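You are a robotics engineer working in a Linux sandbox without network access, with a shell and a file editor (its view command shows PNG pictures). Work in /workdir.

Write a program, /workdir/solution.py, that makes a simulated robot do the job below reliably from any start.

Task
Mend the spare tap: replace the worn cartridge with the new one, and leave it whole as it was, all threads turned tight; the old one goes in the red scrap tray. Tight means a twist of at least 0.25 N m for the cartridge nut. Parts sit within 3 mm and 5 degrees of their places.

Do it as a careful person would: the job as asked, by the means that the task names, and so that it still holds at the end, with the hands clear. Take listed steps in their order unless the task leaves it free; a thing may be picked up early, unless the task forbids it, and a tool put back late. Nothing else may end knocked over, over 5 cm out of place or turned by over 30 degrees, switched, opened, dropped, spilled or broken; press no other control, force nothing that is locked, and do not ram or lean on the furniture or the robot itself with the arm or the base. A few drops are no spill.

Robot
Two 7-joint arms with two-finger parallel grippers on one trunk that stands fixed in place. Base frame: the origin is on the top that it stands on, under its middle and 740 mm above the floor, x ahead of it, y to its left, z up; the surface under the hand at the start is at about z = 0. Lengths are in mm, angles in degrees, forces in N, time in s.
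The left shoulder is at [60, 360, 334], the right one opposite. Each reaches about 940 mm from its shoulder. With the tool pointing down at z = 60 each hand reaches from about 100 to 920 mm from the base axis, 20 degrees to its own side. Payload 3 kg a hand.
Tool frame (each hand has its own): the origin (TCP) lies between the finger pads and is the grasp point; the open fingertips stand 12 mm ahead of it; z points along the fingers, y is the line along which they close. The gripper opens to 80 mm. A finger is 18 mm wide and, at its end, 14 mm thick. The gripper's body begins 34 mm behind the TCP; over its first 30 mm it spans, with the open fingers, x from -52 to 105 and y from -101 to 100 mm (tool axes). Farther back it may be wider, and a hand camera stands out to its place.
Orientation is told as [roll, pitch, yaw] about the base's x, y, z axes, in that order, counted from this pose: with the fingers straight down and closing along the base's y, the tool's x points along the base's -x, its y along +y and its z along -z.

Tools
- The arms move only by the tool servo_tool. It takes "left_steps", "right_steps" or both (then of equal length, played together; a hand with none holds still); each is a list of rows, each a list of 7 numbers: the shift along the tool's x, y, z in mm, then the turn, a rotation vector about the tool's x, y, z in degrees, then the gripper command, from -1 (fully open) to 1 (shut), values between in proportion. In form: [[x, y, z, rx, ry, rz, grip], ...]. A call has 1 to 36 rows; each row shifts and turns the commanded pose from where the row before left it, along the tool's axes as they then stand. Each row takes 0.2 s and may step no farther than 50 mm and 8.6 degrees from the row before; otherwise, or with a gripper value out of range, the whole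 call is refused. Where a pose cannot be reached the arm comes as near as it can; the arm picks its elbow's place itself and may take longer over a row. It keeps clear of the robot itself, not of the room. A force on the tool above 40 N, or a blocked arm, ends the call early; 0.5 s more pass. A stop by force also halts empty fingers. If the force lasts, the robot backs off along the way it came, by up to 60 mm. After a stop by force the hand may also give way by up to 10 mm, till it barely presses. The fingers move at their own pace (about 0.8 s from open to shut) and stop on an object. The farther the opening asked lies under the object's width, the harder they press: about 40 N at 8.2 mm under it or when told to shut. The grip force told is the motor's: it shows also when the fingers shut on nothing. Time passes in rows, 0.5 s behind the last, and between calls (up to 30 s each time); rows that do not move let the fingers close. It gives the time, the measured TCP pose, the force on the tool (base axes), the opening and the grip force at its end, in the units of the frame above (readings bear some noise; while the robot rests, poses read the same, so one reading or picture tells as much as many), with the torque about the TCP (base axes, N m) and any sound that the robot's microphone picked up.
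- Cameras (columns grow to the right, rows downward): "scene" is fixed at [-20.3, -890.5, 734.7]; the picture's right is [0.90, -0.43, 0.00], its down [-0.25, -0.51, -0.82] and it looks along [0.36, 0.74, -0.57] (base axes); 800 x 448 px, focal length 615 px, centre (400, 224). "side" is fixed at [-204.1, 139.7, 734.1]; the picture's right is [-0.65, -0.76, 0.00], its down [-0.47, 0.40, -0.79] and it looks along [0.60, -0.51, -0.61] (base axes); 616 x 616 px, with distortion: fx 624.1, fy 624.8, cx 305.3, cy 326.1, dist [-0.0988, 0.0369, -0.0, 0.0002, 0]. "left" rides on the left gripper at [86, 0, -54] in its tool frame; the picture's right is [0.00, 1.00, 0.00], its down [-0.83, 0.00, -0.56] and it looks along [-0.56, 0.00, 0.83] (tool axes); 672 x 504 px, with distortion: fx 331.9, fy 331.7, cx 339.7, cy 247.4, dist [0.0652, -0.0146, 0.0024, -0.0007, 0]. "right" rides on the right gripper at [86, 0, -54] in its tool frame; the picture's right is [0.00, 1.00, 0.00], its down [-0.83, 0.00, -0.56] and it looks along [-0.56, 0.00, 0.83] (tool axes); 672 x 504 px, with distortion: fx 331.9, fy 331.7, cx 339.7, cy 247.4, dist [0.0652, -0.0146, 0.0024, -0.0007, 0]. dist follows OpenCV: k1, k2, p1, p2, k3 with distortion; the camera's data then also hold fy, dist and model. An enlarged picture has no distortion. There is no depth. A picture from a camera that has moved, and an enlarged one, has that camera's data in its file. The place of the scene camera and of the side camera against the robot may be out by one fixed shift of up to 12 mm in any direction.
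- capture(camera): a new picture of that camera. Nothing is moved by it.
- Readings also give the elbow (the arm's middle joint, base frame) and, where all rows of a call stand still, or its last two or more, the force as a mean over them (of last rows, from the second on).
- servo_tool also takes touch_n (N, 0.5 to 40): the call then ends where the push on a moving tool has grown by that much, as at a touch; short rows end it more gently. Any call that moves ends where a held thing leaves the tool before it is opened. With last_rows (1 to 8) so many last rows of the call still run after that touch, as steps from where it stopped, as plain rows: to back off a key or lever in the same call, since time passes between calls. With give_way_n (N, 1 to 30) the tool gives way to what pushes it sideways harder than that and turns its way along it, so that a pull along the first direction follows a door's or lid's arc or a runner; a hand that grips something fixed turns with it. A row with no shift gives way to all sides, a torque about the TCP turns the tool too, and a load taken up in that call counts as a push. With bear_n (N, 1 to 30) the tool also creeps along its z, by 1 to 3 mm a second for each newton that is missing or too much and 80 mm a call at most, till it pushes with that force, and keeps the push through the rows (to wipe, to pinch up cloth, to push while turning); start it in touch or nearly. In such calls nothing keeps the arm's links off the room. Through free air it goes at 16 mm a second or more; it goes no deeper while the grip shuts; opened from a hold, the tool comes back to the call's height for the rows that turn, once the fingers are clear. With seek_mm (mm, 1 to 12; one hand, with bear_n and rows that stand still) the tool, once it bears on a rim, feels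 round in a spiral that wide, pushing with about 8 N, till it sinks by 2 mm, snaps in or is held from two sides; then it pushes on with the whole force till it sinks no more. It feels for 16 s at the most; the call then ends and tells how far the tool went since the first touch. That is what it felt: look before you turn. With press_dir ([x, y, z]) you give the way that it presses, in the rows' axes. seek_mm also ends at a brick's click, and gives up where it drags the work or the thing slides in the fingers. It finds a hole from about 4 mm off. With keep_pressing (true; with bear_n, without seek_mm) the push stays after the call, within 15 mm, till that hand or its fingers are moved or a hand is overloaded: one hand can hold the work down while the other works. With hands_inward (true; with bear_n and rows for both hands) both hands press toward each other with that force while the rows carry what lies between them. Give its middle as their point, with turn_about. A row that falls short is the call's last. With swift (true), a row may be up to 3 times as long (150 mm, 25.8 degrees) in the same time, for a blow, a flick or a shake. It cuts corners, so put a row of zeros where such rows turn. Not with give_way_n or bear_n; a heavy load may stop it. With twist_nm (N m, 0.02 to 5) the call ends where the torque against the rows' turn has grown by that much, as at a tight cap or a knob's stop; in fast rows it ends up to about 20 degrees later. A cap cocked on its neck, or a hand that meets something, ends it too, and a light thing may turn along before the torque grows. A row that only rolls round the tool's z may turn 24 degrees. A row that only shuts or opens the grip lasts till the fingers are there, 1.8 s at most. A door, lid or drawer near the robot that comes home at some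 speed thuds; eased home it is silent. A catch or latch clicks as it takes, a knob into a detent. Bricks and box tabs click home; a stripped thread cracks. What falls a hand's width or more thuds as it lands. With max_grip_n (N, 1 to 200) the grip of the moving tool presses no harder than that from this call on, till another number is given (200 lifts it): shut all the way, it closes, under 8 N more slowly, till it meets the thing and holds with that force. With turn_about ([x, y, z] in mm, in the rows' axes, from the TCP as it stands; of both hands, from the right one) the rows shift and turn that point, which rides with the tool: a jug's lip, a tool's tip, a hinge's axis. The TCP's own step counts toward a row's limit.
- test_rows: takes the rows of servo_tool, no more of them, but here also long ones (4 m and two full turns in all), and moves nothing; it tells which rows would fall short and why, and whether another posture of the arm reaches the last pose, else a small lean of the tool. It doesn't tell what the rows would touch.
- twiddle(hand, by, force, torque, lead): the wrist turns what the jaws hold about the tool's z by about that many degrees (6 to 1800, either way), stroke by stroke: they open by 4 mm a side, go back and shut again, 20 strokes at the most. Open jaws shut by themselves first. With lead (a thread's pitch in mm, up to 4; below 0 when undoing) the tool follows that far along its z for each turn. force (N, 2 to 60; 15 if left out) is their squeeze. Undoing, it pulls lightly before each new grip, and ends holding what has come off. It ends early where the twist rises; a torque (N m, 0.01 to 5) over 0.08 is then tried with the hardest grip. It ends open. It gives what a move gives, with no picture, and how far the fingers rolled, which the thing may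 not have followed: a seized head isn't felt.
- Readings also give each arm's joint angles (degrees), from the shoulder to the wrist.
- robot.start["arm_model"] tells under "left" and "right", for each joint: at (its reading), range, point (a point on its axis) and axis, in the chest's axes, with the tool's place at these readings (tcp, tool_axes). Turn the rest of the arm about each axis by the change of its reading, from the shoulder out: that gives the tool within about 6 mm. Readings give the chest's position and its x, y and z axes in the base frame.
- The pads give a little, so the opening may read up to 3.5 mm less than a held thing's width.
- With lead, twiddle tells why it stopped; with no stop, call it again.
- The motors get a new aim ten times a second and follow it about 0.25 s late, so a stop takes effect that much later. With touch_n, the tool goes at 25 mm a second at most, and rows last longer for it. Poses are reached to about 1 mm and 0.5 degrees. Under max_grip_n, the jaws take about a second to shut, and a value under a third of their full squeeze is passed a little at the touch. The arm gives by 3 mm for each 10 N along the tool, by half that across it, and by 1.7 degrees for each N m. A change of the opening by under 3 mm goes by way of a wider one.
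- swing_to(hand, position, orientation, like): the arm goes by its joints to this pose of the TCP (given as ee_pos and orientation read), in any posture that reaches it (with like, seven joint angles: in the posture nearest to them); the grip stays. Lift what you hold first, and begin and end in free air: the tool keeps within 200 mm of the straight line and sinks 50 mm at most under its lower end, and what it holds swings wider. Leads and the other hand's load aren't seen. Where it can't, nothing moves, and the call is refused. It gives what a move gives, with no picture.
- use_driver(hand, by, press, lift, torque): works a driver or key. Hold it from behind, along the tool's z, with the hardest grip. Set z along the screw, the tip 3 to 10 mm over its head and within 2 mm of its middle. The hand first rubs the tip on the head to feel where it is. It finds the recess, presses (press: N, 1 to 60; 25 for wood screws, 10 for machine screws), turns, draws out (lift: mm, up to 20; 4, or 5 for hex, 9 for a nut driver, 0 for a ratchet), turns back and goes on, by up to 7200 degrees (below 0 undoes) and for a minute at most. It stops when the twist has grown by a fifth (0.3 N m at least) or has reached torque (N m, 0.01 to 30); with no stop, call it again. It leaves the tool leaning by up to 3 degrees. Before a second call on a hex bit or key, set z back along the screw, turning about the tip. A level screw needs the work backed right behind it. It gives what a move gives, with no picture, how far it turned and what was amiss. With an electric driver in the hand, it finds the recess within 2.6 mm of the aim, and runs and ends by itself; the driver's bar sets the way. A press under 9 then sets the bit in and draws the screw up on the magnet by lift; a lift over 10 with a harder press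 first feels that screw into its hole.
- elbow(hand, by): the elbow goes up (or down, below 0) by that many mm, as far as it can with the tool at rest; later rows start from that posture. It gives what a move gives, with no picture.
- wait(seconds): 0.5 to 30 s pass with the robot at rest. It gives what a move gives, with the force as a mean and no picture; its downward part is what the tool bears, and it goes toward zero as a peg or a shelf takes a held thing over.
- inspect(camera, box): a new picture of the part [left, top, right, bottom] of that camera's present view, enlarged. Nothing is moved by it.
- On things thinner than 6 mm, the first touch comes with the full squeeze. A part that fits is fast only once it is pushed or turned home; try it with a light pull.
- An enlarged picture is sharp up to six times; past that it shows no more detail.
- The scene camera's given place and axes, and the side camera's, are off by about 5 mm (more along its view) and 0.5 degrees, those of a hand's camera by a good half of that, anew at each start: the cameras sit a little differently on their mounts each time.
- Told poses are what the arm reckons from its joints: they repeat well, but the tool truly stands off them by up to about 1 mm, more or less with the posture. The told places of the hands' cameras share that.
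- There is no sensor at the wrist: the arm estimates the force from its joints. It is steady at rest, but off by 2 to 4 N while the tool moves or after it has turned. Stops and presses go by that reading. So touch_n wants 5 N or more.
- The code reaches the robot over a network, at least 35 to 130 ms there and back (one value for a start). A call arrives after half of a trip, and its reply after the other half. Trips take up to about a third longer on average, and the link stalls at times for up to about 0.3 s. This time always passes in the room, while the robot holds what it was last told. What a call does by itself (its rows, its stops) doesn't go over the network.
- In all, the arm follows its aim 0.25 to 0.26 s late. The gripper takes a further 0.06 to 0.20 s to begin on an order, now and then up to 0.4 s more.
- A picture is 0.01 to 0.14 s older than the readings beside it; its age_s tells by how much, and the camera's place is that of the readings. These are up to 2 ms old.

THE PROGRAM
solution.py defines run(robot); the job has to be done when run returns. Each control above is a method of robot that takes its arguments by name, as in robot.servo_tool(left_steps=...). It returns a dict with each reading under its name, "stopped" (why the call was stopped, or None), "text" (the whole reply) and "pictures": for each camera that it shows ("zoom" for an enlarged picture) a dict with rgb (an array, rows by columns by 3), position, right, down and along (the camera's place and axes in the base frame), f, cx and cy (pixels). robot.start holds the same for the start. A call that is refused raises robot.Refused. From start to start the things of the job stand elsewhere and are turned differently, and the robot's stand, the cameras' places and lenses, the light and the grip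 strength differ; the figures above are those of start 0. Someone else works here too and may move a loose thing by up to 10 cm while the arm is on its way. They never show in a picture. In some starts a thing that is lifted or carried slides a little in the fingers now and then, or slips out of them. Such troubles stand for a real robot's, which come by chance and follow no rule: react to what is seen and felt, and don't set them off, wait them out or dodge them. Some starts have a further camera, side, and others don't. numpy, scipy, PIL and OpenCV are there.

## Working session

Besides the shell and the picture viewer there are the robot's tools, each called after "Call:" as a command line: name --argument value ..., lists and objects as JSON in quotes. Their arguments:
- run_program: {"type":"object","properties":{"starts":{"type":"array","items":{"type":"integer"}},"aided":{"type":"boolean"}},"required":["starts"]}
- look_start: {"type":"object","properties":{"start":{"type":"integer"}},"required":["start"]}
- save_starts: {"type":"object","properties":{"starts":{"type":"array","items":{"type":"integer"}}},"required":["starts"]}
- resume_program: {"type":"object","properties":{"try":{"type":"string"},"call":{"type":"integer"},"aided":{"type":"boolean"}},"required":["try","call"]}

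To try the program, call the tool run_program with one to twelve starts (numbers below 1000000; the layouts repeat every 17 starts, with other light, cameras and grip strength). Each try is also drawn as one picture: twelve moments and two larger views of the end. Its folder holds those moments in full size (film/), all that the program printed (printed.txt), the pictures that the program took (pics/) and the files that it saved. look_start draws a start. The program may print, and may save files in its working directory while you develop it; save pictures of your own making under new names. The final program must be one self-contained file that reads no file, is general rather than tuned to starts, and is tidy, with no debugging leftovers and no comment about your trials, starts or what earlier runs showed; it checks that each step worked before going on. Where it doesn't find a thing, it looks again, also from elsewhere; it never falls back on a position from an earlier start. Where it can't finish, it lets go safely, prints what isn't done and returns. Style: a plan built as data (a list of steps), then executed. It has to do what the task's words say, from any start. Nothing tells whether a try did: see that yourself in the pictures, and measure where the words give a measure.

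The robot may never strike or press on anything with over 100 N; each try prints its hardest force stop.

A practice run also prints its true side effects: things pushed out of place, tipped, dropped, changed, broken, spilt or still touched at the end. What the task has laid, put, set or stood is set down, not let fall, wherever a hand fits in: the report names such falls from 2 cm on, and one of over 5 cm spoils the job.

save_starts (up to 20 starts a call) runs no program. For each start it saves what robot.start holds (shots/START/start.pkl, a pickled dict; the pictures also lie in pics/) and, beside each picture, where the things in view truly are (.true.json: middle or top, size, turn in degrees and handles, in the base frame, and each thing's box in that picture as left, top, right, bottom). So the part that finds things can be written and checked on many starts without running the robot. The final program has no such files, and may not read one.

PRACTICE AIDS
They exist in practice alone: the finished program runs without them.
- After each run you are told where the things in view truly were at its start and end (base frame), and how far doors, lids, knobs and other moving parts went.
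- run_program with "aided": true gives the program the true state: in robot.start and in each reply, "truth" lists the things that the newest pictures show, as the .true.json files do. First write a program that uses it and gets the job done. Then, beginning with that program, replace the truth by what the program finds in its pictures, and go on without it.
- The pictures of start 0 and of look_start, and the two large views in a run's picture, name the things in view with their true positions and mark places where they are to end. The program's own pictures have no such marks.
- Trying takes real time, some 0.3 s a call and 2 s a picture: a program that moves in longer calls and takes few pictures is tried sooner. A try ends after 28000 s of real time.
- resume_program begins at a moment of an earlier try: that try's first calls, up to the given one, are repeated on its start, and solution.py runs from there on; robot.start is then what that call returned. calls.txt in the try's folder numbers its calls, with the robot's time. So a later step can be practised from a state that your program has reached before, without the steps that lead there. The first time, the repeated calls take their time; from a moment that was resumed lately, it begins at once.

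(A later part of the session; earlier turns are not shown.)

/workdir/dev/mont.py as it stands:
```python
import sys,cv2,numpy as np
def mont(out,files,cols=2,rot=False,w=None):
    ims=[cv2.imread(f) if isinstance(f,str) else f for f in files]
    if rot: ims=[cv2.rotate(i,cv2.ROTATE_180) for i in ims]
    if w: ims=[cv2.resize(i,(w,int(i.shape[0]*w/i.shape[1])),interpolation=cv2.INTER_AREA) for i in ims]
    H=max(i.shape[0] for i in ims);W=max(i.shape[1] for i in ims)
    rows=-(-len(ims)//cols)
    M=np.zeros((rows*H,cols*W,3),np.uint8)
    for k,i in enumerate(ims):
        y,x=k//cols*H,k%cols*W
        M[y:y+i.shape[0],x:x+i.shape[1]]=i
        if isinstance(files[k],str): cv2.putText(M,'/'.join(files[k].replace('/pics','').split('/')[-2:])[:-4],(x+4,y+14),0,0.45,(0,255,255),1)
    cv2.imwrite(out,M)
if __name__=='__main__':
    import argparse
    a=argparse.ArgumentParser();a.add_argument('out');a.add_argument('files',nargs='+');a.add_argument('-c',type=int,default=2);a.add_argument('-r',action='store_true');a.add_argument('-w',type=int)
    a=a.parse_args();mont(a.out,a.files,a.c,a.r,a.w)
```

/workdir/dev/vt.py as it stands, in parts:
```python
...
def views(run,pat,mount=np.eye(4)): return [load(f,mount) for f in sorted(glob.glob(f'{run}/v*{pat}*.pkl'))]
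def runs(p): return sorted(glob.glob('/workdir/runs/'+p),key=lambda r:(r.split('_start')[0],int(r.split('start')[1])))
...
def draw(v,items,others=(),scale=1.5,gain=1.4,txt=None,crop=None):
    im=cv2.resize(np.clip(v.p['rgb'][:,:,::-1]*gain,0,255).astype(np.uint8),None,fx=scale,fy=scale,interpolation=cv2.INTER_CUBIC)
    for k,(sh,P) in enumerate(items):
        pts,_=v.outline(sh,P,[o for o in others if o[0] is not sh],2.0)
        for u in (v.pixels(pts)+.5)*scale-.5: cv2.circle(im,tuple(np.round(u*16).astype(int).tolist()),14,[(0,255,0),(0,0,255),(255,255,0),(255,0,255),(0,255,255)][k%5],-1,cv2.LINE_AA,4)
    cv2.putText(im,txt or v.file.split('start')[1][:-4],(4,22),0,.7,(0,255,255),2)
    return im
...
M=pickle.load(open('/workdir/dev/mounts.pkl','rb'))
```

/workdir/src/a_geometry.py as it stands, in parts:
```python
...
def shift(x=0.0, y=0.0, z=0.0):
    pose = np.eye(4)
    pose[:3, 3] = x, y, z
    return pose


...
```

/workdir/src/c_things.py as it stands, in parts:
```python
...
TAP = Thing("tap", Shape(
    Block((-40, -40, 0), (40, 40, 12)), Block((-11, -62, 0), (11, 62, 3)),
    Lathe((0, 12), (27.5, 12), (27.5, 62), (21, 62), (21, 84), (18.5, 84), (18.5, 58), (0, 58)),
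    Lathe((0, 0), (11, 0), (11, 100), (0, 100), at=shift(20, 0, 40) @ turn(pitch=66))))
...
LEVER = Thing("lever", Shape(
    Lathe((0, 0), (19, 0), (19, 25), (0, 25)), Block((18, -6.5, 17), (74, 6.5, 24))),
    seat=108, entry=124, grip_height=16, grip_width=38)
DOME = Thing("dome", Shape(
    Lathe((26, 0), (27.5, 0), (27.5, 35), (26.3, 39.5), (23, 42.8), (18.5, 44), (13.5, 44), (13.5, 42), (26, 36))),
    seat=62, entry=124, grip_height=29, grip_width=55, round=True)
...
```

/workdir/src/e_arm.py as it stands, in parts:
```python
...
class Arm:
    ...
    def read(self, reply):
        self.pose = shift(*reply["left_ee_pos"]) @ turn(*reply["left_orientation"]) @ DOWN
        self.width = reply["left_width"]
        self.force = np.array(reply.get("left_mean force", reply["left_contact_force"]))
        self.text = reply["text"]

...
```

```bash
cd /workdir && cat src/d_vision.py src/e_arm.py
```

```text
# ---------------------------------------------------------------- seeing

def blurred(image, sigma):
    return cv2.GaussianBlur(np.asarray(image, np.float32), (0, 0), sigma)


def level_grid(middle, half, cell):
    """A square of points on a level plane."""
    steps = np.arange(-half, half + cell / 2, cell)
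    return np.stack([*np.meshgrid(steps, steps), np.zeros((len(steps),) * 2)], axis=-1) + middle


def peaks(scores, count, apart):
    """Indices of the highest local maxima of a map."""
    tops = np.argwhere(scores == cv2.dilate(scores, np.ones((2 * apart + 1,) * 2, np.uint8)))
    return [tuple(top) for top in tops[np.argsort(-scores[tuple(tops.T)])[:count]]]


def screw(motion, about=(0, 0, 0)):
    """A small shift and a small turn (in radians) about a point, as a pose."""
    pose = shift(*np.add(about, motion[:3]))
    pose[:3, :3] = Rotation.from_rotvec(motion[3:]).as_matrix()
    return pose @ shift(*np.negative(about))


class View:
    """One picture from the hand camera, in logarithms of brightness."""

    def __init__(self, picture, tool, opening, mount):
        self.told = np.eye(4)
        self.told[:3] = np.transpose([picture[key] for key in ("right", "down", "along", "position")])
        self.focal, self.centre = picture["f"], np.array([picture["cx"], picture["cy"]]) - 0.5
        self.image = np.log(np.asarray(picture["rgb"], np.float32) + 12)
        self.tool = tool
        self.remount(mount)
        self.free = np.ones(self.image.shape[:2], np.float32)
        for side in (-1, 1):
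            finger = self.pixels(moved(tool, (FINGER_OUTLINE + (0, opening / 2, 0)) * (1, side, 1)))
            cv2.fillConvexPoly(self.free, cv2.convexHull(finger.astype(np.int32)), 0)

    def remount(self, mount):
        self.pose = self.told @ mount
        self.eye, self.back = self.pose[:3, 3], inverse(self.pose)

    def pixels(self, points):
        local = moved(self.back, points)
        return self.focal * local[..., :2] / np.maximum(local[..., 2:], 1.0) + self.centre

    def pixel_size(self, point):
        return max(moved(self.back, point)[2], 30.0) / self.focal

    def sample(self, image, points):
        """The values of an image at a 2-D array of points."""
        return cv2.remap(image, self.pixels(points).astype(np.float32), None, cv2.INTER_LINEAR)

    def shows(self, points):
        return self.sample(self.free, points) > 0.99

    @cached_property
    def edges(self):
        """Each sharp edge as a vector of length up to 1 at twice its angle."""
        dy, dx = np.gradient(blurred(self.image, 1.0), axis=(0, 1))
        slope = np.sqrt((dx * dx + dy * dy).sum(axis=2))
        ridge = np.maximum(slope - blurred(slope, 2.5), 0) ** 2
        doubled = np.dstack([(dx * dx - dy * dy).sum(axis=2), (2 * dx * dy).sum(axis=2)])
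        return unit(doubled) * (ridge / (ridge + (1.5 * np.median(slope)) ** 2))[..., None]

    def outline(self, shape, pose, others, spacing):
        """Points on the shape's visible edges, and the directions along these."""
        points, along = shape.lines(moved(inverse(pose), self.eye), spacing)
        points, along = moved(pose, points), along @ pose[:3, :3].T
        seen = self.shows(points[None])[0] & (length(np.cross(along, unit(points - self.eye))) > 0.25)
        for body, at in [(shape, pose), *others]:
            seen[seen] = ~body.hides(moved(inverse(at), points[seen]), moved(inverse(at), self.eye))
        return points[seen], along[seen]

    def crossings(self, points, along, reach):
        """Looks across each edge point: gives the directions, the offsets and the strength of an edge at each."""
        pixel = self.pixel_size(points.mean(axis=0))
        across = unit(np.cross(along, points - self.eye))
        count = math.ceil(reach / (0.7 * pixel)) + 4
        offsets = 0.7 * pixel * np.arange(-count, count + 1)
        lines = points[:, None] + across[:, None] * offsets[:, None]
        values = np.mean([self.sample(self.image, lines + along[:, None] * slide)
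                          for slide in np.linspace(-1, 1, 5) * max(0.7, pixel)], axis=0)
        slope = length(gaussian_filter1d(values, 1.4, axis=1, order=1, mode="nearest"))
        ridge = np.maximum(slope - gaussian_filter1d(slope, 4, axis=1), 0) ** 2
        is_peak = slope == cv2.dilate(slope, np.ones((1, 3), np.uint8))
        return across, offsets, is_peak * ridge / (ridge + (1.5 * self.noise) ** 2)

    @cached_property
    def noise(self):
        smooth = cv2.blur(self.image, (1, 5))
        return 0.7 * np.median(length(gaussian_filter1d(smooth, 1.0, axis=1, order=1)))


def find_dots(views, middle, half, cell):
    """The red and the blue dot of a lever whose top lies level with `middle`, or None."""
    grid = level_grid(middle, half, cell)
    maps = []
    for view in views:
        warmth = view.sample(view.image, grid) @ np.float32([1, -0.3, -0.7])
        spots = blurred(warmth, 1.5 / cell) - blurred(warmth, 3.5 / cell)
        maps.append(spots * (blurred(view.shows(grid), 3 / cell) > 0.95))
    spots = np.median(maps, axis=0)
    reds, blues = (peaks(sign * spots, 40, round(4 / cell)) for sign in (1, -1))

    def lone_strength(peak, sign):
        ring = Lathe.spun(np.array([7 / cell, 0]), np.linspace(0, math.tau, 16))[None, :, :2] + peak[::-1]
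        return sign * spots[peak] - (sign * cv2.remap(spots, np.float32(ring), None, cv2.INTER_LINEAR)).max()

    pairs = [(min(lone_strength(red, 1), lone_strength(blue, -1)), red, blue) for red in reds for blue in blues
             if abs(length(grid[red] - grid[blue]) - length(DOTS[0] - DOTS[1])) < 2.5]
    strength, *pair = max(pairs, default=(0,))
    if strength < 0.05:
        return None
    dots = []
    for peak in pair:
        weights = np.maximum(spots / spots[peak] - 0.5, 0) * (length(grid - grid[peak]) < 4)
        dots.append(np.tensordot(weights, grid, 2) / weights.sum())
    DEBUG.append(strength)
    return np.array(dots)


def calibrate(sightings, lever):
    """The camera's true place on its mount and the lever's pose, from (view, dots) seen from several sides."""
    seen = [(view.told, unit(moved(view.back, dots)), length(dots - view.eye)) for view, dots in sightings]

    def unpack(values):
        return screw(values[:6]), shift(*values[6:9]) @ lever @ turn(yaw=values[9])

    def errors(values):
        mount, pose = unpack(values)
        misses = [(unit(moved(inverse(told @ mount) @ pose, DOTS)) - rays) * far[:, None] / (0.08 + 0.0005 * far[0])
                  for told, rays, far in seen]
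        return np.concatenate([np.ravel(misses), values[:3] / (2, 2, 5), values[3:6] / 0.005, [values[8] / 0.7]])

    result = least_squares(errors, np.zeros(10), x_scale=[1, 1, 1, .005, .005, .005, 1, 1, 1, 1], loss="soft_l1", f_scale=2)
    DEBUG.append(result)
    return unpack(result.x)


def slide_scores(shape, pose, views, others, offsets, blur):
    """How well the shape's outline lies on edges when it is shifted by each of the offsets."""
    total, count = np.zeros(len(offsets)), 20
    for view in views:
        points, along = view.outline(shape, pose, others, 3.5)
        if len(points):
            u, v = unit(view.pixels(points + along) - view.pixels(points)).T
            edges = blurred(view.edges, blur / view.pixel_size(pose[:3, 3]))
            total += np.einsum("opc,cp->o", view.sample(edges, offsets[:, None] + points), [v * v - u * u, -2 * u * v])
            count += len(points)
    return total / count


def refine(shape, pose, views, others, slack, axes=np.eye(4)):
    """Pull the shape's outline onto the nearest edges. Gives its pose and the share of the outline that is found.

    slack tells how freely it may shift along (mm) and turn about (degrees) the given axes.
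    """
    freedom = np.kron(np.eye(2), axes[:3, :3]) * [*slack[:3], *np.radians(slack[3:])]
    for widths in ((1.6, 1.6, 1.2, 1.0), (1.0, 0.7, 0.5, 0.5), (0.5, 0.35, 0.35)):
        middle, looks = moved(pose, shape.middle), []
        for view in views:
            points, along = view.outline(shape, pose, others, 1.5)
            if len(points):
                across, offsets, strength = view.crossings(points, along, 3 * widths[0])
                effect = np.hstack([across, np.cross(points - middle, across)]) @ freedom
                looks.append((effect, offsets, strength, 0.7 * view.pixel_size(middle)))
        if not looks:
            return pose, 0.0
        motion = np.zeros(6)
        for width in widths:
            stiffness, pull, found = np.eye(6), np.zeros(6), []
            for effect, offsets, strength, finest in looks:
                misses = (offsets - (effect @ motion)[:, None]) / max(width, finest)
                votes = strength * np.exp(-0.5 * misses ** 2)
                trust = 0.3 / (votes.sum(axis=1) + 0.3) / max(width, finest) ** 2
                stiffness += effect.T * (trust * votes.sum(axis=1)) @ effect
                pull += effect.T @ (trust * (votes @ offsets))
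                found.append((strength * (abs(misses) < 1.5)).max(axis=1))
            motion = np.linalg.solve(stiffness, pull)
        pose = screw(freedom @ motion, middle) @ pose
    found = np.concatenate(found)
    return pose, found.sum() / (len(found) + 10)


# ---------------------------------------------------------------- moving

class Arm:
    """The left arm. `aim` is the pose that it was last told, `pose` the one it reads."""

    def __init__(self, robot):
        self.robot = robot
        self.read(robot.start)
        self.aim = self.pose
        self.opening = min(self.width, FULLY_OPEN)

    def read(self, reply):
        self.pose = shift(*reply["left_ee_pos"]) @ turn(*reply["left_orientation"]) @ DOWN
        self.width = reply["left_width"]
        self.force = np.array(reply.get("left_mean force", reply["left_contact_force"]))
        self.text = reply["text"]

    def rows(self, stations):
        """Rows through the stations, each a tool pose or a new opening of the fingers."""
        rows, aim, opening = [], self.aim, self.opening
        for station in stations:
            step = np.eye(4)
            if np.isscalar(station):
                opening = station
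            else:
                step, aim = inverse(aim) @ station, station
            motion = [*step[:3, 3], *Rotation.from_matrix(step[:3, :3]).as_rotvec(degrees=True)]
            rows.append([round(float(v), 4) for v in (*motion, 1 - 2 * opening / FULLY_OPEN)])
        return rows, aim, opening

    def play(self, stations, **options):
        """Go through the stations. Gives why the robot stopped early, or None."""
        for first in range(0, len(stations), 36):
            rows, self.aim, self.opening = self.rows(stations[first:first + 36])
            reply = self.robot.servo_tool(left_steps=rows, **options)
            self.read(reply)
            if "out of reach" in self.text:
                self.aim = self.pose
                raise Mishap("the arm fell short of its aim")
            if reply["stopped"]:
                self.aim = self.pose
                return reply["stopped"]
        return None

    def reaches(self, way):
        """Whether the arm can go through these poses without meeting the robot."""
        stations = []
        for start, end in zip([self.aim, *way], way):
            stations += glide(start, end, eased=False)[::-6][::-1]
        return "short" not in self.robot.test_rows(left_steps=self.rows(stations)[0])["text"]

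    def move(self, *way, step=40.0):
        """Go through free air."""
        stop = self.play([pose for start, end in zip([self.aim, *way], way) for pose in glide(start, end, step)])
        if stop:
            raise Mishap(stop)
        if length(self.pose[:3, 3] - self.aim[:3, 3]) > 2.5:
            self.aim = shift(*self.pose[:3, 3] - self.aim[:3, 3]) @ self.aim

    def feel(self, target, force, step=4.0):
        """Creep toward the target till something resists. Gives the way that is left."""
        left = math.inf
        for _ in range(4):
            stop = self.play(glide(self.aim, target, step, eased=False), touch_n=force)
            before, left = left, length(target[:3, 3] - self.pose[:3, 3])
            if not stop or before - left < 1.0 or left < 1.5:
                break
        return left

    def fingers(self, opening):
        self.play([min(opening, FULLY_OPEN)])
```

```bash
cd /workdir && cat src/f_job.py
```

```text
# ---------------------------------------------------------------- handling

OPEN_SPACE = np.array([330.0, -100.0])
HOVER = 70.0


def clearance(shape, pose, points):
    near = points[length(points[:, :2] - pose[:2, 3]) < 330]
    return shape.distance(moved(inverse(pose), near)).min(initial=100.0)


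def lowest(shape, pose):
    return moved(pose, shape.cloud)[:, 2].min()


def crowding(tool):
    """Roughly how many mm a hand at this pose comes too near to the robot's own parts."""
    corners = moved(tool, [(0, -105, -40), (0, 105, -40), (-60, 0, -50), (108, 0, -50), (0, 0, -200)])
    to_idle_arm = length(corners[:, :2] - IDLE_SHOULDER).min()
    to_post = length(corners[:, :2]).min()
    stretch = length(corners[-1, :2] - OWN_SHOULDER)
    wrist = abs(tool_yaw(tool) - WRIST_MIDDLE)
    return max(0, 130 - to_idle_arm, 90 - to_post, stretch - 760, 4 * (wrist - 140))


def backed_off(tool, distance):
    return tool @ shift(z=-distance)


def raised(pose, height):
    return shift(z=height) @ pose


class Hands:
    """Picks things up, carries them and puts them down without touching anything else."""

    def __init__(self, robot):
        self.robot = robot
        self.arm = Arm(robot)
        self.eye = Eye(robot)
        self.poses = {}                    # thing -> where it stands
        self.clutter = np.empty((0, 3))    # points on everything else that rises from the table
        self.held = self.hold = None       # the thing in the fingers, and its pose in the tool frame

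    def obstacles(self, *apart_from):
        return np.vstack([self.clutter] + [moved(pose, thing.shape.cloud) for thing, pose in self.poses.items()
                                           if thing not in apart_from])

    def is_clear(self, way, margin=12.0):
        points, hand = self.obstacles(), hand_shape(FULLY_OPEN if self.held is None else self.held.grip_width)
        tools = [tool for start, end in zip(way, way[1:]) for tool in glide(start, end, 20, eased=False)]
        return all(clearance(hand, tool, points) > margin and lowest(hand, tool) > margin
                   and (self.held is None or (clearance(self.held.shape, tool @ self.hold, points) > margin
                                              and lowest(self.held.shape, tool @ self.hold) > margin))
                   for tool in tools)

    def way_to(self, target, *onward):
        """A way up, across and down to the target from which the arm can go onward, or None."""
        start = self.arm.aim
        for detour in (0, 110):
            ends = [start, *(shift(*detour * unit(OPEN_SPACE - end[:2, 3])) @ end for end in (start, target)), target]
            for rise in range(0, 240, 20):
                height = max(start[2, 3], target[2, 3]) + rise
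                way = [raised(end, height - end[2, 3]) for end in (ends if detour else ends[1:3])]
                if self.is_clear(way):
                    if self.arm.reaches([*way, target, *onward]):
                        return [*way, target]
                    break
        return None

    def go_to_first(self, choices, what):
        """Each choice is (target, pose onward from it, result). Goes to the first that can be done."""
        for target, onward, result in itertools.islice(choices, 40):
            way = self.way_to(target, *onward)
            if way:
                self.arm.move(*way)
                return result
        raise Mishap(f"the arm finds no way to {what}")

    def view_from(self, tools, point, half_width):
        self.go_to_first(((tool, [], None) for tool in tools if crowding(tool) < 25), "a viewpoint")
        return self.eye.look(self.arm.pose, point, half_width)

    # -- picking up

    def grips(self, thing, seat):
        """Tool poses in the thing's frame, the best first. With a seat, those that can fit it there lead."""
        pose, points = self.poses[thing], self.obstacles(thing)
        opening = min(thing.grip_width + 20, FULLY_OPEN)
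        hand, ranked = hand_shape(opening), []
        for yaw, lean in itertools.product(range(0, 360, 15), range(-180, 180, 5)):
            grip = tool_pose((0, 0, thing.grip_height), yaw, lean)
            tool = pose @ grip
            slant = 180 - tilt_of(tool)
            if slant > 58 or abs(tool[2, 1]) > 0.3 or (lean % 15 and tilt_of(pose) < 45):
                continue
            cost = abs(lean) + 0.3 * slant + 1.5 * crowding(tool) + 0.04 * abs(tool_yaw(tool) - tool_yaw(self.arm.aim))
            if thing.shape is CARTRIDGE:
                cost += 2 * abs(wrapped(yaw, period=90))
                grip = grip @ shift(z=0)
            if seat is not None and not thing.round:
                cost += min(2 * crowding(seat @ grip), 40)
            ranked.append((cost, grip))
        ranked.sort(key=lambda entry: entry[0])
        for first in range(0, len(ranked), 40):
            batch = []
            for cost, grip in ranked[first:first + 40]:
                gap = min(clearance(hand, backed_off(pose @ grip, back), points) for back in (0, 20, 45))
                if min(gap, lowest(hand, pose @ grip), clearance(hand, grip, thing.shape.cloud)) > 2:
                    batch.append((cost + 2 * max(0, 12 - gap), grip))
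            yield from (grip for _, grip in sorted(batch, key=lambda entry: entry[0]))

    def grasp(self, thing, seat=None):
        """Look at the thing from just above, then shut the fingers on it."""
        arm, pose = self.arm, self.poses[thing]
        grip = self.go_to_first(((backed_off(pose @ grip, HOVER), [pose @ grip], grip)
                                 for grip in self.grips(thing, seat)), f"the {thing.name}")
        self.confirm(thing)
        tool = self.poses[thing] @ grip
        arm.fingers(thing.grip_width + 20)
        arm.move(backed_off(tool, 45))
        if arm.feel(tool, force=9) > 3:
            raise Mishap(f"the fingers met something on the way to the {thing.name}")
        self.shut_on(thing)

    def shut_on(self, thing):
        self.arm.fingers(0)
        if not -4 < self.arm.width - thing.grip_width < 4.5:
            raise Mishap(f"the fingers did not shut on the {thing.name}")
        self.held, self.hold = thing, inverse(self.arm.pose) @ self.poses.pop(thing)

    def check_hold(self):
        if self.arm.width < self.held.grip_width - 5:
            raise Mishap(f"the {self.held.name} slipped out")

    def lift(self, height):
        self.arm.move(raised(self.arm.aim, height), step=14)
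        self.check_hold()

    # -- putting down

    def let_go(self):
        """Open the fingers, and back away from what they held."""
        thing, self.held = self.held, None
        self.poses[thing] = self.arm.pose @ self.hold
        self.arm.fingers(thing.grip_width + 20)
        self.arm.move(backed_off(self.arm.aim, HOVER), step=25)
        self.arm.fingers(FULLY_OPEN)

    def free_spots(self):
        """Places on the table with room around them, the handiest first."""
        tap = self.poses[TAP][:2, 3]
        spots = tap + np.mgrid[-300:301:15, -300:301:15].reshape(2, -1).T
        spots = spots[(spots[:, 0] > 110) & (length(spots - IDLE_SHOULDER) > 215)
                      & (abs(length(spots - OWN_SHOULDER) - 530) < 210)]
        room = cKDTree(self.obstacles()[:, :2]).query(spots)[0]
        merit = (np.minimum(room, 80) - 0.08 * length(spots - tap)
                 - 0.3 * np.maximum(0, 260 - length(spots - IDLE_SHOULDER)) - 0.3 * np.maximum(0, 200 - length(spots)))
        chosen = []
        for i in np.argsort(-merit):
            if room[i] > 35 and all(length(spots[i] - spot) > 35 for spot in chosen):
                chosen.append(spots[i])
        return [(*spot, 0.0) for spot in chosen[:8]]

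    def resting_tools(self, spots):
        """Tool poses that rest the held thing on one of the spots, as near to upright as can be."""
        thing, points = self.held, self.obstacles(*([TRAY] if spots[0][2] else []))
        hand = hand_shape(min(thing.grip_width + 20, FULLY_OPEN))
        upright = math.degrees(math.atan2(self.hold[0, 2], -self.hold[2, 2]))
        for tilt, spot in itertools.product((0, 8, -8, 16, -16, 90, -90, 100, -100), spots):
            lean, ranked = wrapped(upright + tilt), []
            for yaw in tool_yaw(self.arm.aim) + np.arange(0, 360, 20) if abs(lean) < 58 else ():
                tool = tool_pose((0, 0, 0), yaw, lean)
                offset = [*(tool @ self.hold)[:2, 3], lowest(thing.shape, tool @ self.hold)]
                tool = shift(*np.subtract(spot, offset)) @ tool
                gap = min(min(clearance(hand, raised(tool, rise), points),
                              clearance(thing.shape, raised(tool, rise) @ self.hold, points)) for rise in (0, 35))
                if gap > 8 and lowest(hand, tool) > spot[2] + 1.5 and crowding(tool) < 10:
                    ranked.append((0.04 * abs(tool_yaw(tool) - tool_yaw(self.arm.aim)) - min(gap, 25), tool))
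            yield from (tool for _, tool in sorted(ranked, key=lambda entry: entry[0])[:4])

    def set_down(self, spots):
        thing, arm = self.held, self.arm
        tool = self.go_to_first(((raised(tool, 40), [tool], tool) for tool in self.resting_tools(spots)),
                                f"a place for the {thing.name}")
        self.measure_hold()
        floor = spots[0][2]
        arm.move(raised(arm.aim, floor + 10 - lowest(thing.shape, arm.pose @ self.hold)), step=20)
        target = raised(arm.aim, floor - 1 - lowest(thing.shape, arm.pose @ self.hold))
        if arm.feel(target, force=7, step=3) > 8:
            raise Mishap(f"something is in the way of the {thing.name}")
        self.check_hold()
        self.let_go()
        self.confirm(thing)

    def recover(self, thing):
        """After a mishap: get the hand clear, and forget where the thing was unless it is still held."""
        arm = self.arm
        if self.held is not None and arm.width < self.held.grip_width - 5:
            self.held = None
        if self.held is None:
            self.poses.pop(thing, None)
            if arm.opening == 0 and arm.width > 3:
                arm.fingers(arm.width + 15)
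        arm.play(glide(arm.aim, raised(arm.aim, max(10, 200 - arm.aim[2, 3])), 20))
        if self.held is None:
            arm.fingers(FULLY_OPEN)


# ---------------------------------------------------------------- the job

class Repair(Hands):
    """The steps that the plan is made of."""

    def clear_idle_arm(self):
        away = -135.0
        position = moved(shift(*IDLE_SHOULDER) @ turn(yaw=away), (450, 0, 430))
        self.robot.swing_to(hand="right", position=position.tolist(), orientation=[0, 0, away],
                            like=[away, -15, 0, 120, 0, 70, 0])

    def seat_of(self, thing):
        return raised(self.poses[TAP], thing.seat)

    def on_tap(self, pose):
        return length(pose[:2, 3] - self.poses[TAP][:2, 3]) < 30 and pose[2, 3] > 45

    def is_seated(self, thing):
        error = inverse(self.seat_of(thing)) @ self.poses[thing]
        return (length(error[:3, 3]) < 2 and tilt_of(error) < 3
                and (thing.round or abs(bearing(error[:3, 0])) < 3.5))

    def is_aside(self, thing):
        return abs(self.poses[thing][2, 3]) < 2 and tilt_of(self.poses[thing]) < 5

    def is_scrapped(self, thing):
        points = moved(inverse(self.poses[TRAY]) @ self.poses[thing], thing.shape.cloud)
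        return np.abs(points[:, :2]).max() < 48 and abs(points[:, 2].min() - TRAY_FLOOR) < 3

    def pick_up(self, thing, seat=None):
        pose = self.poses[thing]
        if thing is NUT and self.on_tap(pose) and pose[2, 3] < NUT.seat + THREAD_PITCH * THREAD_TURNS + 1 and tilt_of(pose) < 5:
            self.unscrew()
        else:
            self.grasp(thing, seat)
        foot = lowest(thing.shape, self.arm.pose @ self.hold)
        self.lift(max(thing.entry + 16 - foot, 10) if self.on_tap(pose) else 30)

    def persist(self, thing, is_done, put, seat=None):
        """Pick the thing up and put it where it belongs, till it is seen to be there."""
        for _ in range(10):
            try:
                if self.held is None:
                    if thing not in self.poses:
                        self.search(thing)
                    if is_done(thing):
                        return
                    self.pick_up(thing, seat)
                put()
            except Mishap as mishap:
                print(f"  {thing.name}: {mishap}")
                self.recover(thing)
        raise Unfinished(f"the {thing.name} could not be put in its place")

    def take_off(self, thing):
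        self.persist(thing, self.is_aside, lambda: self.set_down(self.free_spots()))

    def scrap(self, thing):
        self.persist(thing, self.is_scrapped, lambda: self.set_down([moved(self.poses[TRAY], (0, 0, TRAY_FLOOR))]))

    def fit(self, thing):
        self.persist(thing, self.is_seated, self.put_on_tap, self.seat_of(thing))

    def tool_at_seat(self, yaw):
        """The tool pose that puts the held thing in its seat; of a round thing, the one with this yaw."""
        seat = self.seat_of(self.held)
        tool = seat @ inverse(self.hold)
        return seat @ turn(yaw=yaw - tool_yaw(tool)) @ inverse(self.hold) if self.held.round else tool

    def put_on_tap(self):
        thing, arm = self.held, self.arm
        yaw = self.stroke[1] if thing is NUT else np.mean(self.stroke)
        above = thing.entry - thing.seat
        tool = self.tool_at_seat(yaw)
        way = tilt_of(tool) > 165 and self.way_to(raised(tool, above + 16), tool)
        if not way:
            return self.set_down(self.free_spots())
        arm.move(*way)
        self.measure_hold()
        tool = self.tool_at_seat(yaw)
        rest = THREAD_PITCH * THREAD_TURNS if thing is NUT else 0
        arm.move(raised(tool, above + 4), step=10)
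        trim = shift(*tool[:2, 3] - arm.pose[:2, 3])
        arm.play([trim @ arm.aim])
        left = arm.feel(trim @ raised(tool, rest - 4), force=10) - 4
        self.check_hold()
        if left > 2:
            raise Mishap(f"it stopped {left:.0f} mm short of its seat")
        if thing is NUT:
            self.screw_down()
        else:
            arm.play([raised(arm.pose, -2), raised(arm.pose, -4)])
            arm.play([raised(arm.aim, 3)])
        self.let_go()
        self.confirm(thing)

    def find_stroke(self):
        """The wrist's yaws between which it can turn the nut."""
        nut = moved(self.seat_of(NUT), (0, 0, NUT.grip_height))
        middle = wrapped(bearing(IDLE_SHOULDER - nut[:2]), WRIST_MIDDLE)
        for half in (110, 80, 55, 45, 35, 25):
            if self.way_to(tool_pose(nut + (0, 0, 120), middle), *(tool_pose(nut, middle + side * (half + 3))
                                                                 for side in (0, -1, 1))):
                self.stroke = (middle - half, middle + half)
                return
        raise Unfinished("the hand has no room to turn the nut")

    def rolled(self, start, angle, rise=0.0):
        count = math.ceil(abs(angle) / 23)
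        return [raised(start, rise)] + [raised(start, rise) @ turn(yaw=-angle * (i + 1) / count) for i in range(count)]

    def unscrew(self):
        arm, (first, last) = self.arm, self.stroke
        top = NUT.seat + THREAD_PITCH * THREAD_TURNS
        height = self.poses[NUT][2, 3]
        grip = tool_pose(self.poses[TAP][:3, 3] + (0, 0, NUT.grip_height), first)
        self.go_to_first([(raised(grip, height + HOVER), [], None)], "the nut")
        self.confirm(NUT)
        arm.move(raised(grip, height + 30))
        if arm.feel(raised(grip, height), force=9) > 3:
            raise Mishap("the fingers met something on the way to it")
        for _ in range(math.ceil(360 * (THREAD_TURNS + 2) / (last - first))):
            self.shut_on(NUT)
            rise = min(THREAD_PITCH * (last - first) / 360, top - height)
            height += rise
            arm.play(self.rolled(arm.aim, last - first, rise + 1))
            before = arm.pose[2, 3]
            arm.play([raised(arm.aim, 1.5), raised(arm.aim, 3)])
            self.check_hold()
            log('pull', round(arm.pose[2, 3] - before, 1), round(arm.aim[2, 3] - arm.pose[2, 3], 1), arm.force, round(height, 1))
            if arm.aim[2, 3] - arm.pose[2, 3] < 1.8:
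                return
            self.held, self.poses[NUT] = None, raised(self.poses[TAP], height)
            back = raised(arm.aim, -4)
            arm.play([back, NUT.grip_width + 10, *self.rolled(back, first - last)])
        raise Mishap("it does not come loose")

    def screw_down(self):
        arm, (first, last) = self.arm, self.stroke
        height = NUT.seat + THREAD_PITCH * THREAD_TURNS
        grip = tool_pose(self.poses[TAP][:3, 3] + (0, 0, NUT.grip_height), last)
        turned, stops = 0, 0
        while turned < 360 * (THREAD_TURNS + 0.7) and stops < 2:
            arm.fingers(NUT.grip_width + 10)
            arm.play(self.rolled(arm.aim, last - tool_yaw(arm.aim) + 0.01))
            arm.move(raised(grip, height + 1))
            arm.fingers(0)
            self.check_hold()
            stop = arm.play(self.rolled(arm.aim, first - last, -1.5), twist_nm=0.55)
            turned += last - tool_yaw(arm.pose)
            stops += bool(stop)
            height = NUT.seat + THREAD_PITCH * max(0, THREAD_TURNS - turned / 360)
            log('screw', round(turned), stop)
        self.try_twiddle()


PLAN = [
    ("turn the right arm out of the way", "clear_idle_arm"),
    ("find the tap, the tray and the new cartridge", "survey"),
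    ("find room to turn the nut", "find_stroke"),
    ("pull the lever off", "take_off", LEVER),
    ("pull the dome off", "take_off", DOME),
    ("unscrew the cartridge nut", "take_off", NUT),
    ("put the worn cartridge in the scrap tray", "scrap", WORN),
    ("put the new cartridge in", "fit", NEW),
    ("screw the cartridge nut tight", "fit", NUT),
    ("press the dome on", "fit", DOME),
    ("press the lever on", "fit", LEVER),
]


def run(robot):
    repair = Repair(robot)
    for number, (title, step, *arguments) in enumerate(PLAN):
        print(title)
        try:
            getattr(repair, step)(*arguments)
        except (Unfinished, Mishap, robot.Refused) as reason:
            print(f"Stopped: {reason}. Not done: {'; '.join(title for title, *_ in PLAN[number:])}.")
            return
    print("The tap is mended.")
```

```bash
cd /workdir && cat dev/aid1.py dev/vt.py dev/t1.py dev/pm.py
```

```text
# ======== dev only
import pickle, time
NAMES={'new cartridge':NEW,'worn cartridge':WORN,'cartridge nut':NUT,'tap dome':DOME,'spare tap lever':LEVER,'scrap tray':TRAY}
MID={NEW:(-1.5,0,33),WORN:(-1.5,0,33),NUT:(0,0,11.5),DOME:(0,0,22),LEVER:(27.6,0,12.6),TRAY:(0,0,12.5)}
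def true_poses(r):
    out={}
    for o in r.get('truth') or []:
        if o['name'] in NAMES:
            t=NAMES[o['name']]; P=shift(*o['centre'])@turn(yaw=o['yaw']+90)@shift(*-np.array(MID[t])); P[2,3]=o['foot_top_z'][0] if o['tilt']<3 else P[2,3]
            out[t]=(P,o)
    return out
class Eye:
    def __init__(s,robot): s.robot=robot; s.n=0; s.tag=''
    def look(s,tool,point=None,half=None):
        box=[0,0,672,504]
        if point is not None:
            d=moved(inverse(tool),point)-(86,0,-54); z=d@(-.56,0,.83)
            u,v=339.7+331.9*d[1]/z,247.4+331.9*(d@(-.83,0,-.56))/z; h=min(252,half*331.9/z)
            u=np.clip(u,h*4/3,672-h*4/3); v=np.clip(v,h,504-h)
            box=[int(u-h*4/3),int(v-h),int(u+h*4/3),int(v+h)]
        r=s.robot.inspect(camera='left',box=box); s.r=r
        pic=dict(r['pictures']['zoom']); pic['truth']=r.get('truth'); pic['tool']=tool; pic['tag']=s.tag; pic['extra']=getattr(s,'extra',None)
        pickle.dump(pic,open('v%03d_%s.pkl'%(s.n,s.tag.replace(' ','_')),'wb')); s.n+=1
        return pic
_play=Arm.play
def play(self,st,**kw):
    try: return _play(self,st,**kw)
    finally:
        extra=[l[:70] for l in self.text.split('\n') if not l.startswith(('left_','right_','chest','left joints','right joints','stops so'))]
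        print('      .',len(st),kw or '',np.round(tool_coordinates(self.pose),1).tolist(),'lag',np.round(self.pose[:3,3]-self.aim[:3,3],1).tolist(),'F',self.force.round(0).tolist(),'w',self.width,extra,file=LOG,flush=True)
Arm.play=play
LOG=open('log.txt','w')
_print=print
def print(*a,**k):
    _print(*a,**k)
    if 'file' not in k: _print(*a,file=LOG,flush=True)
def log(*a): _print(*a,file=LOG,flush=True)
CAMERA=shift(86,0,-54)
def overhead(x,y,z,yaw=0,lean=28):
    t=tool_pose((0,0,0),yaw,lean); return shift(*np.array([x,y,z])-moved(t,(86,0,-54)))@t
class Repair(Repair):
    def survey(s):
        s.arm.fingers(80)
        for dx,dy in ((60,0),(0,60),(-50,0),(0,-60)):
            s.eye.tag='survey'; s.view_from([overhead(250+dx,-150+dy,450)],None,None)
            for t,(P,o) in true_poses(s.eye.r).items(): s.poses[t]=P
        s.poses[TAP]=shift(*s.poses[DOME][:2,3]); x,y=s.poses[TAP][:2,3]
        for t in (LEVER,DOME,NUT,WORN): s.poses[t]=s.seat_of(t)
        lf=[o for o in s.robot.start['truth'] if o['name']=='leaflet' and abs(o['centre'][1]-y)<200][0]
        g=np.mgrid[0:1:30j,-210:210:40j].reshape(2,-1).T
        s.clutter=np.vstack([moved(shift(x+120,y+345,0),Shape(Block((-195,-120,0),(195,120,50))).cloud[::5]),np.c_[lf['centre'][0]-96+193*g[:,0],lf['centre'][1]+g[:,1],265*g[:,0]]])
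        dots=np.array([x,y,133.]); mid=wrapped(bearing(IDLE_SHOULDER-dots[:2]),WRIST_MIDDLE)
        out=np.array([*unit(dots[:2]-IDLE_SHOULDER)*max(0,255-length(dots[:2]-IDLE_SHOULDER)),0])
        for dw,lean,h in ((120,25,110),(60,0,60),(0,25,60),(-60,-10,120),(-115,10,70)):
            s.eye.tag='calib'
            try: s.view_from([tool_pose(dots+(0,0,h)+k*out,mid+dw,lean) for k in (0,.5,1,1.4)],dots-(0,0,30),80)
            except Mishap as e: print('calib view',dw,e)
    def confirm(s,t):
        s.eye.tag='confirm '+t.name; s.eye.extra={k.name:v for k,v in s.poses.items()}
        s.eye.look(s.arm.pose,moved(s.poses[t],MID[t]),62)
        T=true_poses(s.eye.r)
        if t not in T: raise Mishap('not seen')
        P,o=T[t]; d=P[:3,3]-s.poses[t][:3,3]
        log('   confirm',t.name,o['centre'],o['yaw'],o['tilt'],'diff',d.round(1))
        if length(d)>15: raise Mishap('MOVED by %s'%d.round())
        if s.on_tap(P) and o['tilt']<3 and length(P[:2,3]-s.poses[TAP][:2,3])<1.6: P[:2,3]=s.poses[TAP][:2,3]
        s.poses[t]=P
    def measure_hold(s):
        t=s.held; s.eye.tag='hold '+t.name; s.eye.extra=dict(hold=s.hold,width=s.arm.width,**{k.name:v for k,v in s.poses.items()})
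        s.eye.look(s.arm.pose,moved(s.arm.pose@s.hold,MID[t]),50)
        T=true_poses(s.eye.r); s.check_hold()
        if TRAY in T and length(T[TRAY][0][:2,3]-s.poses[TRAY][:2,3])>5:
            print('TRAY MOVED',T[TRAY][1]); s.poses[TRAY]=T[TRAY][0]; raise Mishap('tray')
        P,o=T[t]; h=inverse(s.arm.pose)@P; d=h[:3,3]-s.hold[:3,3]
        (print if length(d)>2 or o['tilt']>1 else log)('   hold',t.name,'slid',d.round(1),'tilt',o['tilt'])
        if length(d)>1.3: s.hold=h
    def search(s,t):
        x,y=s.poses[TAP][:2,3]
        for dx,dy in ((60,0),(0,60),(-50,0),(0,-60)):
            s.eye.tag='search '+t.name; s.view_from([overhead(250+dx,-150+dy,450)],None,None)
            for k,(P,o) in true_poses(s.eye.r).items():
                if k is t: s.poses[t]=P; found=o
        if t not in s.poses: raise Unfinished('lost')
        print('   found',t.name,found['centre'],found['yaw'],'tilt',found['tilt'],'tap',x,y)
        c=np.array(found['centre'])
        if found['tilt']>3:
            for w in (-60,-150,-240):
                s.eye.tag='close '+t.name
                try: s.view_from([tool_pose((c[0],c[1],max(c[2]+80,150)),w+d) for d in (0,30,-30,60,-60)],c,62)
                except Mishap: pass
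        if found['tilt']>25: raise Unfinished('toppled')
    def try_twiddle(s):
        r=s.robot.twiddle(hand='left',by=60,force=60,torque=0.35,lead=2)
        s.arm.read(r); s.arm.aim=s.arm.pose; s.arm.opening=s.arm.width
        print('twiddle',[l[:250] for l in r['text'].split('\n') if not l.startswith(('left_','right_','chest','left joints','right joints','stops so'))])
    def shut_on(s,t):
        super().shut_on(t)
        if t is LEVER: print('   grip force',[l for l in s.arm.text.split('\n') if 'left_grasp' in l])
import glob,pickle,sys,time
src=''.join(open(f).read() for f in sorted(glob.glob('/workdir/src/[a-d]_*.py')))
exec(compile(src,'src','exec'))
sys.path.insert(0,'/workdir/dev')
from mont import mont
np.set_printoptions(precision=2,suppress=True,linewidth=180)
def load(f,mount=np.eye(4)):
    p=pickle.load(open(f,'rb')); ex=p.get('extra') or {}
    v=View(p,p['tool'],p.get('opening',ex.get('width',80) if 'hold' in p['tag'] else 80),mount); v.p=p; v.file=f
    v.truth={o['name']:o for o in p['truth'] or []}
    return v
def views(run,pat,mount=np.eye(4)): return [load(f,mount) for f in sorted(glob.glob(f'{run}/v*{pat}*.pkl'))]
def runs(p): return sorted(glob.glob('/workdir/runs/'+p),key=lambda r:(r.split('_start')[0],int(r.split('start')[1])))
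def lever_from(dots): return shift(*dots.mean(axis=0)-DOTS.mean(axis=0))@turn(yaw=bearing(dots[0]-dots[1])-90)
def draw(v,items,others=(),scale=1.5,gain=1.4,txt=None,crop=None):
    im=cv2.resize(np.clip(v.p['rgb'][:,:,::-1]*gain,0,255).astype(np.uint8),None,fx=scale,fy=scale,interpolation=cv2.INTER_CUBIC)
    for k,(sh,P) in enumerate(items):
        pts,_=v.outline(sh,P,[o for o in others if o[0] is not sh],2.0)
        for u in (v.pixels(pts)+.5)*scale-.5: cv2.circle(im,tuple(np.round(u*16).astype(int).tolist()),14,[(0,255,0),(0,0,255),(255,255,0),(255,0,255),(0,255,255)][k%5],-1,cv2.LINE_AA,4)
    cv2.putText(im,txt or v.file.split('start')[1][:-4],(4,22),0,.7,(0,255,255),2)
    return im
def ortho(v,frame,xs,ys,res=8,gain=1.5):
    gx,gy=np.meshgrid(np.arange(xs[0],xs[1],1/res),np.arange(ys[1],ys[0],-1/res))
    im=v.sample(np.clip(v.p['rgb'][:,:,::-1]*gain,0,255).astype(np.uint8),moved(frame,np.dstack([gx,gy,0*gx]))); ov=im.copy()
    for x in range(int(np.ceil(xs[0]/5)*5),xs[1],5): u=int((x-xs[0])*res); cv2.line(ov,(u,0),(u,9999),(255,255,0),1)
    for y in range(int(np.ceil(ys[0]/5)*5),ys[1],5): u=int((ys[1]-y)*res); cv2.line(ov,(0,u),(9999,u),(255,255,0),1)
    im=cv2.addWeighted(im,.82,ov,.18,0)
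    for x in range(int(np.ceil(xs[0]/10)*10),xs[1],10): cv2.putText(im,str(x),(int((x-xs[0])*res)+1,im.shape[0]-4),0,.4,(0,255,255))
    for y in range(int(np.ceil(ys[0]/10)*10),ys[1],10): cv2.putText(im,str(y),(1,int((ys[1]-y)*res)-1),0,.4,(0,255,255))
    return im
M=pickle.load(open('/workdir/dev/mounts.pkl','rb'))
exec(open('/workdir/dev/vt.py').read())
M={}
for r in runs('018*'):
    S=views(r,'survey'); C=views(r,'calib'); t=time.time()
    d=find_dots(S,(250,-150,133.2),300,1.0); tr=[v.truth['tap dome']['centre'] for v in S+C if 'tap dome' in v.truth][0]
    sg=[(v,find_dots([v],d.mean(axis=0),22,.2)) for v in S+C]
    st=np.array(DEBUG[-len(sg)-1:]); sg=[s for s in sg if s[1] is not None]
    m,l=calibrate(sg,lever_from(d)); res=DEBUG[-1]; DEBUG.clear(); M[r]=m,l
    print(r[-7:],'err',l[:3,3]-(tr[0],tr[1],108),'yaw %.1f'%bearing(l[:3,0]),'mount',res.x[:3],np.degrees(res.x[3:6]),'rms %.2f'%res.fun[:-7].std(),len(sg),'sep %.2f'%np.mean([length(s[1][0]-s[1][1]) for s in sg[4:]]),'str %.2f %.2f'%(st[0],st.min()),'%.1fs'%(time.time()-t))
pickle.dump(M,open('/workdir/dev/mounts.pkl','wb'))
import sys,pickle,cv2,numpy as np,glob
sys.path.insert(0,'/workdir/dev')
from mont import mont
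def label(im,t):
    im=np.ascontiguousarray(im); cv2.putText(im,t,(4,22),0,.7,(0,255,255),2); return im
if __name__=='__main__':
    out,c,w,*fs=sys.argv[1:]
    mont(out,[label(pickle.load(open(f,'rb'))['rgb'][:,:,::-1],f.split('start')[1][:-4]) for f in fs],int(c),w=int(w))
```

```bash
cd /workdir && ls runs/018_start0 runs/018_start2 && cat dev/mont.py dev/t2.py && cat > dev/t3.py <<'E'
exec(open('/workdir/dev/vt.py').read())
r=runs('018*')[0]; m,l=M[r]; tap=shift(z=-108)@l
V=views(r,'calib',m)
items=[(TAP.shape,tap),(DOME.shape,shift(z=62)@tap),(LEVER.shape,l)]
mont('my/o1.png',[draw(v,items,items,scale=1.2) for v in V[:4]],2,w=900)
E
python3 dev/t3.py
```

```text
runs/018_start0:
calls.txt
film
film.png
log.txt
pics
printed.txt
solution.py
v000_survey.pkl
v001_survey.pkl
v002_survey.pkl
v003_survey.pkl
v004_calib.pkl
v005_calib.pkl
v006_calib.pkl
v007_calib.pkl
v008_confirm_lever.pkl
v009_hold_lever.pkl
v010_confirm_lever.pkl
v011_confirm_dome.pkl
v012_hold_dome.pkl
v013_confirm_dome.pkl
v014_confirm_cartridge_nut.pkl
v015_hold_cartridge_nut.pkl
v016_confirm_cartridge_nut.pkl
v017_confirm_worn_cartridge.pkl
v018_hold_worn_cartridge.pkl
v019_confirm_worn_cartridge.pkl
v020_confirm_new_cartridge.pkl
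v021_hold_new_cartridge.pkl
v022_hold_new_cartridge.pkl
v023_hold_new_cartridge.pkl
v024_hold_new_cartridge.pkl
v025_hold_new_cartridge.pkl
v026_hold_new_cartridge.pkl
v027_hold_new_cartridge.pkl
v028_hold_new_cartridge.pkl
v029_confirm_new_cartridge.pkl
v030_confirm_cartridge_nut.pkl
v031_hold_cartridge_nut.pkl
v032_confirm_cartridge_nut.pkl
v033_confirm_dome.pkl
v034_hold_dome.pkl
v035_confirm_dome.pkl
v036_confirm_lever.pkl
v037_hold_lever.pkl
v038_confirm_lever.pkl

runs/018_start2:
calls.txt
film
film.png
log.txt
pics
printed.txt
solution.py
v000_survey.pkl
v001_survey.pkl
v002_survey.pkl
v003_survey.pkl
v004_calib.pkl
v005_calib.pkl
v006_calib.pkl
v007_calib.pkl
v008_calib.pkl
v009_confirm_lever.pkl
v010_hold_lever.pkl
v011_confirm_lever.pkl
v012_confirm_dome.pkl
v013_hold_dome.pkl
v014_confirm_dome.pkl
v015_confirm_cartridge_nut.pkl
v016_hold_cartridge_nut.pkl
v017_confirm_cartridge_nut.pkl
v018_confirm_worn_cartridge.pkl
v019_hold_worn_cartridge.pkl
v020_confirm_worn_cartridge.pkl
v021_confirm_new_cartridge.pkl
v022_hold_new_cartridge.pkl
v023_confirm_new_cartridge.pkl
v024_confirm_cartridge_nut.pkl
v025_hold_cartridge_nut.pkl
v026_confirm_cartridge_nut.pkl
v027_confirm_dome.pkl
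v028_search_dome.pkl
v029_search_dome.pkl
v030_search_dome.pkl
v031_search_dome.pkl
v032_confirm_dome.pkl
v033_hold_dome.pkl
v034_confirm_dome.pkl
v035_confirm_lever.pkl
v036_hold_lever.pkl
v037_confirm_lever.pkl
import sys,cv2,numpy as np
def mont(out,files,cols=2,rot=False,w=None):
    ims=[cv2.imread(f) if isinstance(f,str) else f for f in files]
    if rot: ims=[cv2.rotate(i,cv2.ROTATE_180) for i in ims]
    if w: ims=[cv2.resize(i,(w,int(i.shape[0]*w/i.shape[1])),interpolation=cv2.INTER_AREA) for i in ims]
    H=max(i.shape[0] for i in ims);W=max(i.shape[1] for i in ims)
    rows=-(-len(ims)//cols)
    M=np.zeros((rows*H,cols*W,3),np.uint8)
    for k,i in enumerate(ims):
        y,x=k//cols*H,k%cols*W
        M[y:y+i.shape[0],x:x+i.shape[1]]=i
        if isinstance(files[k],str): cv2.putText(M,'/'.join(files[k].replace('/pics','').split('/')[-2:])[:-4],(x+4,y+14),0,0.45,(0,255,255),1)
    cv2.imwrite(out,M)
if __name__=='__main__':
    import argparse
    a=argparse.ArgumentParser();a.add_argument('out');a.add_argument('files',nargs='+');a.add_argument('-c',type=int,default=2);a.add_argument('-r',action='store_true');a.add_argument('-w',type=int)
    a=a.parse_args();mont(a.out,a.files,a.c,a.r,a.w)
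exec(open('/workdir/dev/vt.py').read())
r=runs('018*start2')[0]; m,l=M[r]; tap=shift(z=-108)@l
C=views(r,'calib',m)
for v in C: print(v.eye-tap[:3,3])
r2=runs('018*start10')[0]; m2,l2=M[r2]; tap2=shift(z=-108)@l2
mont('my/m1.png',[ortho(C[1],tap@turn(roll=90),(-45,125),(-5,140),5.5),ortho(C[4],tap@turn(roll=90),(-45,125),(-5,140),5.5),ortho(views(r2,'010',m2)[0],tap2@shift(z=12),(-65,105),(-72,72),5.5),ortho(C[2],tap@shift(z=131),(-25,82),(-35,35),8.5)],2)
```

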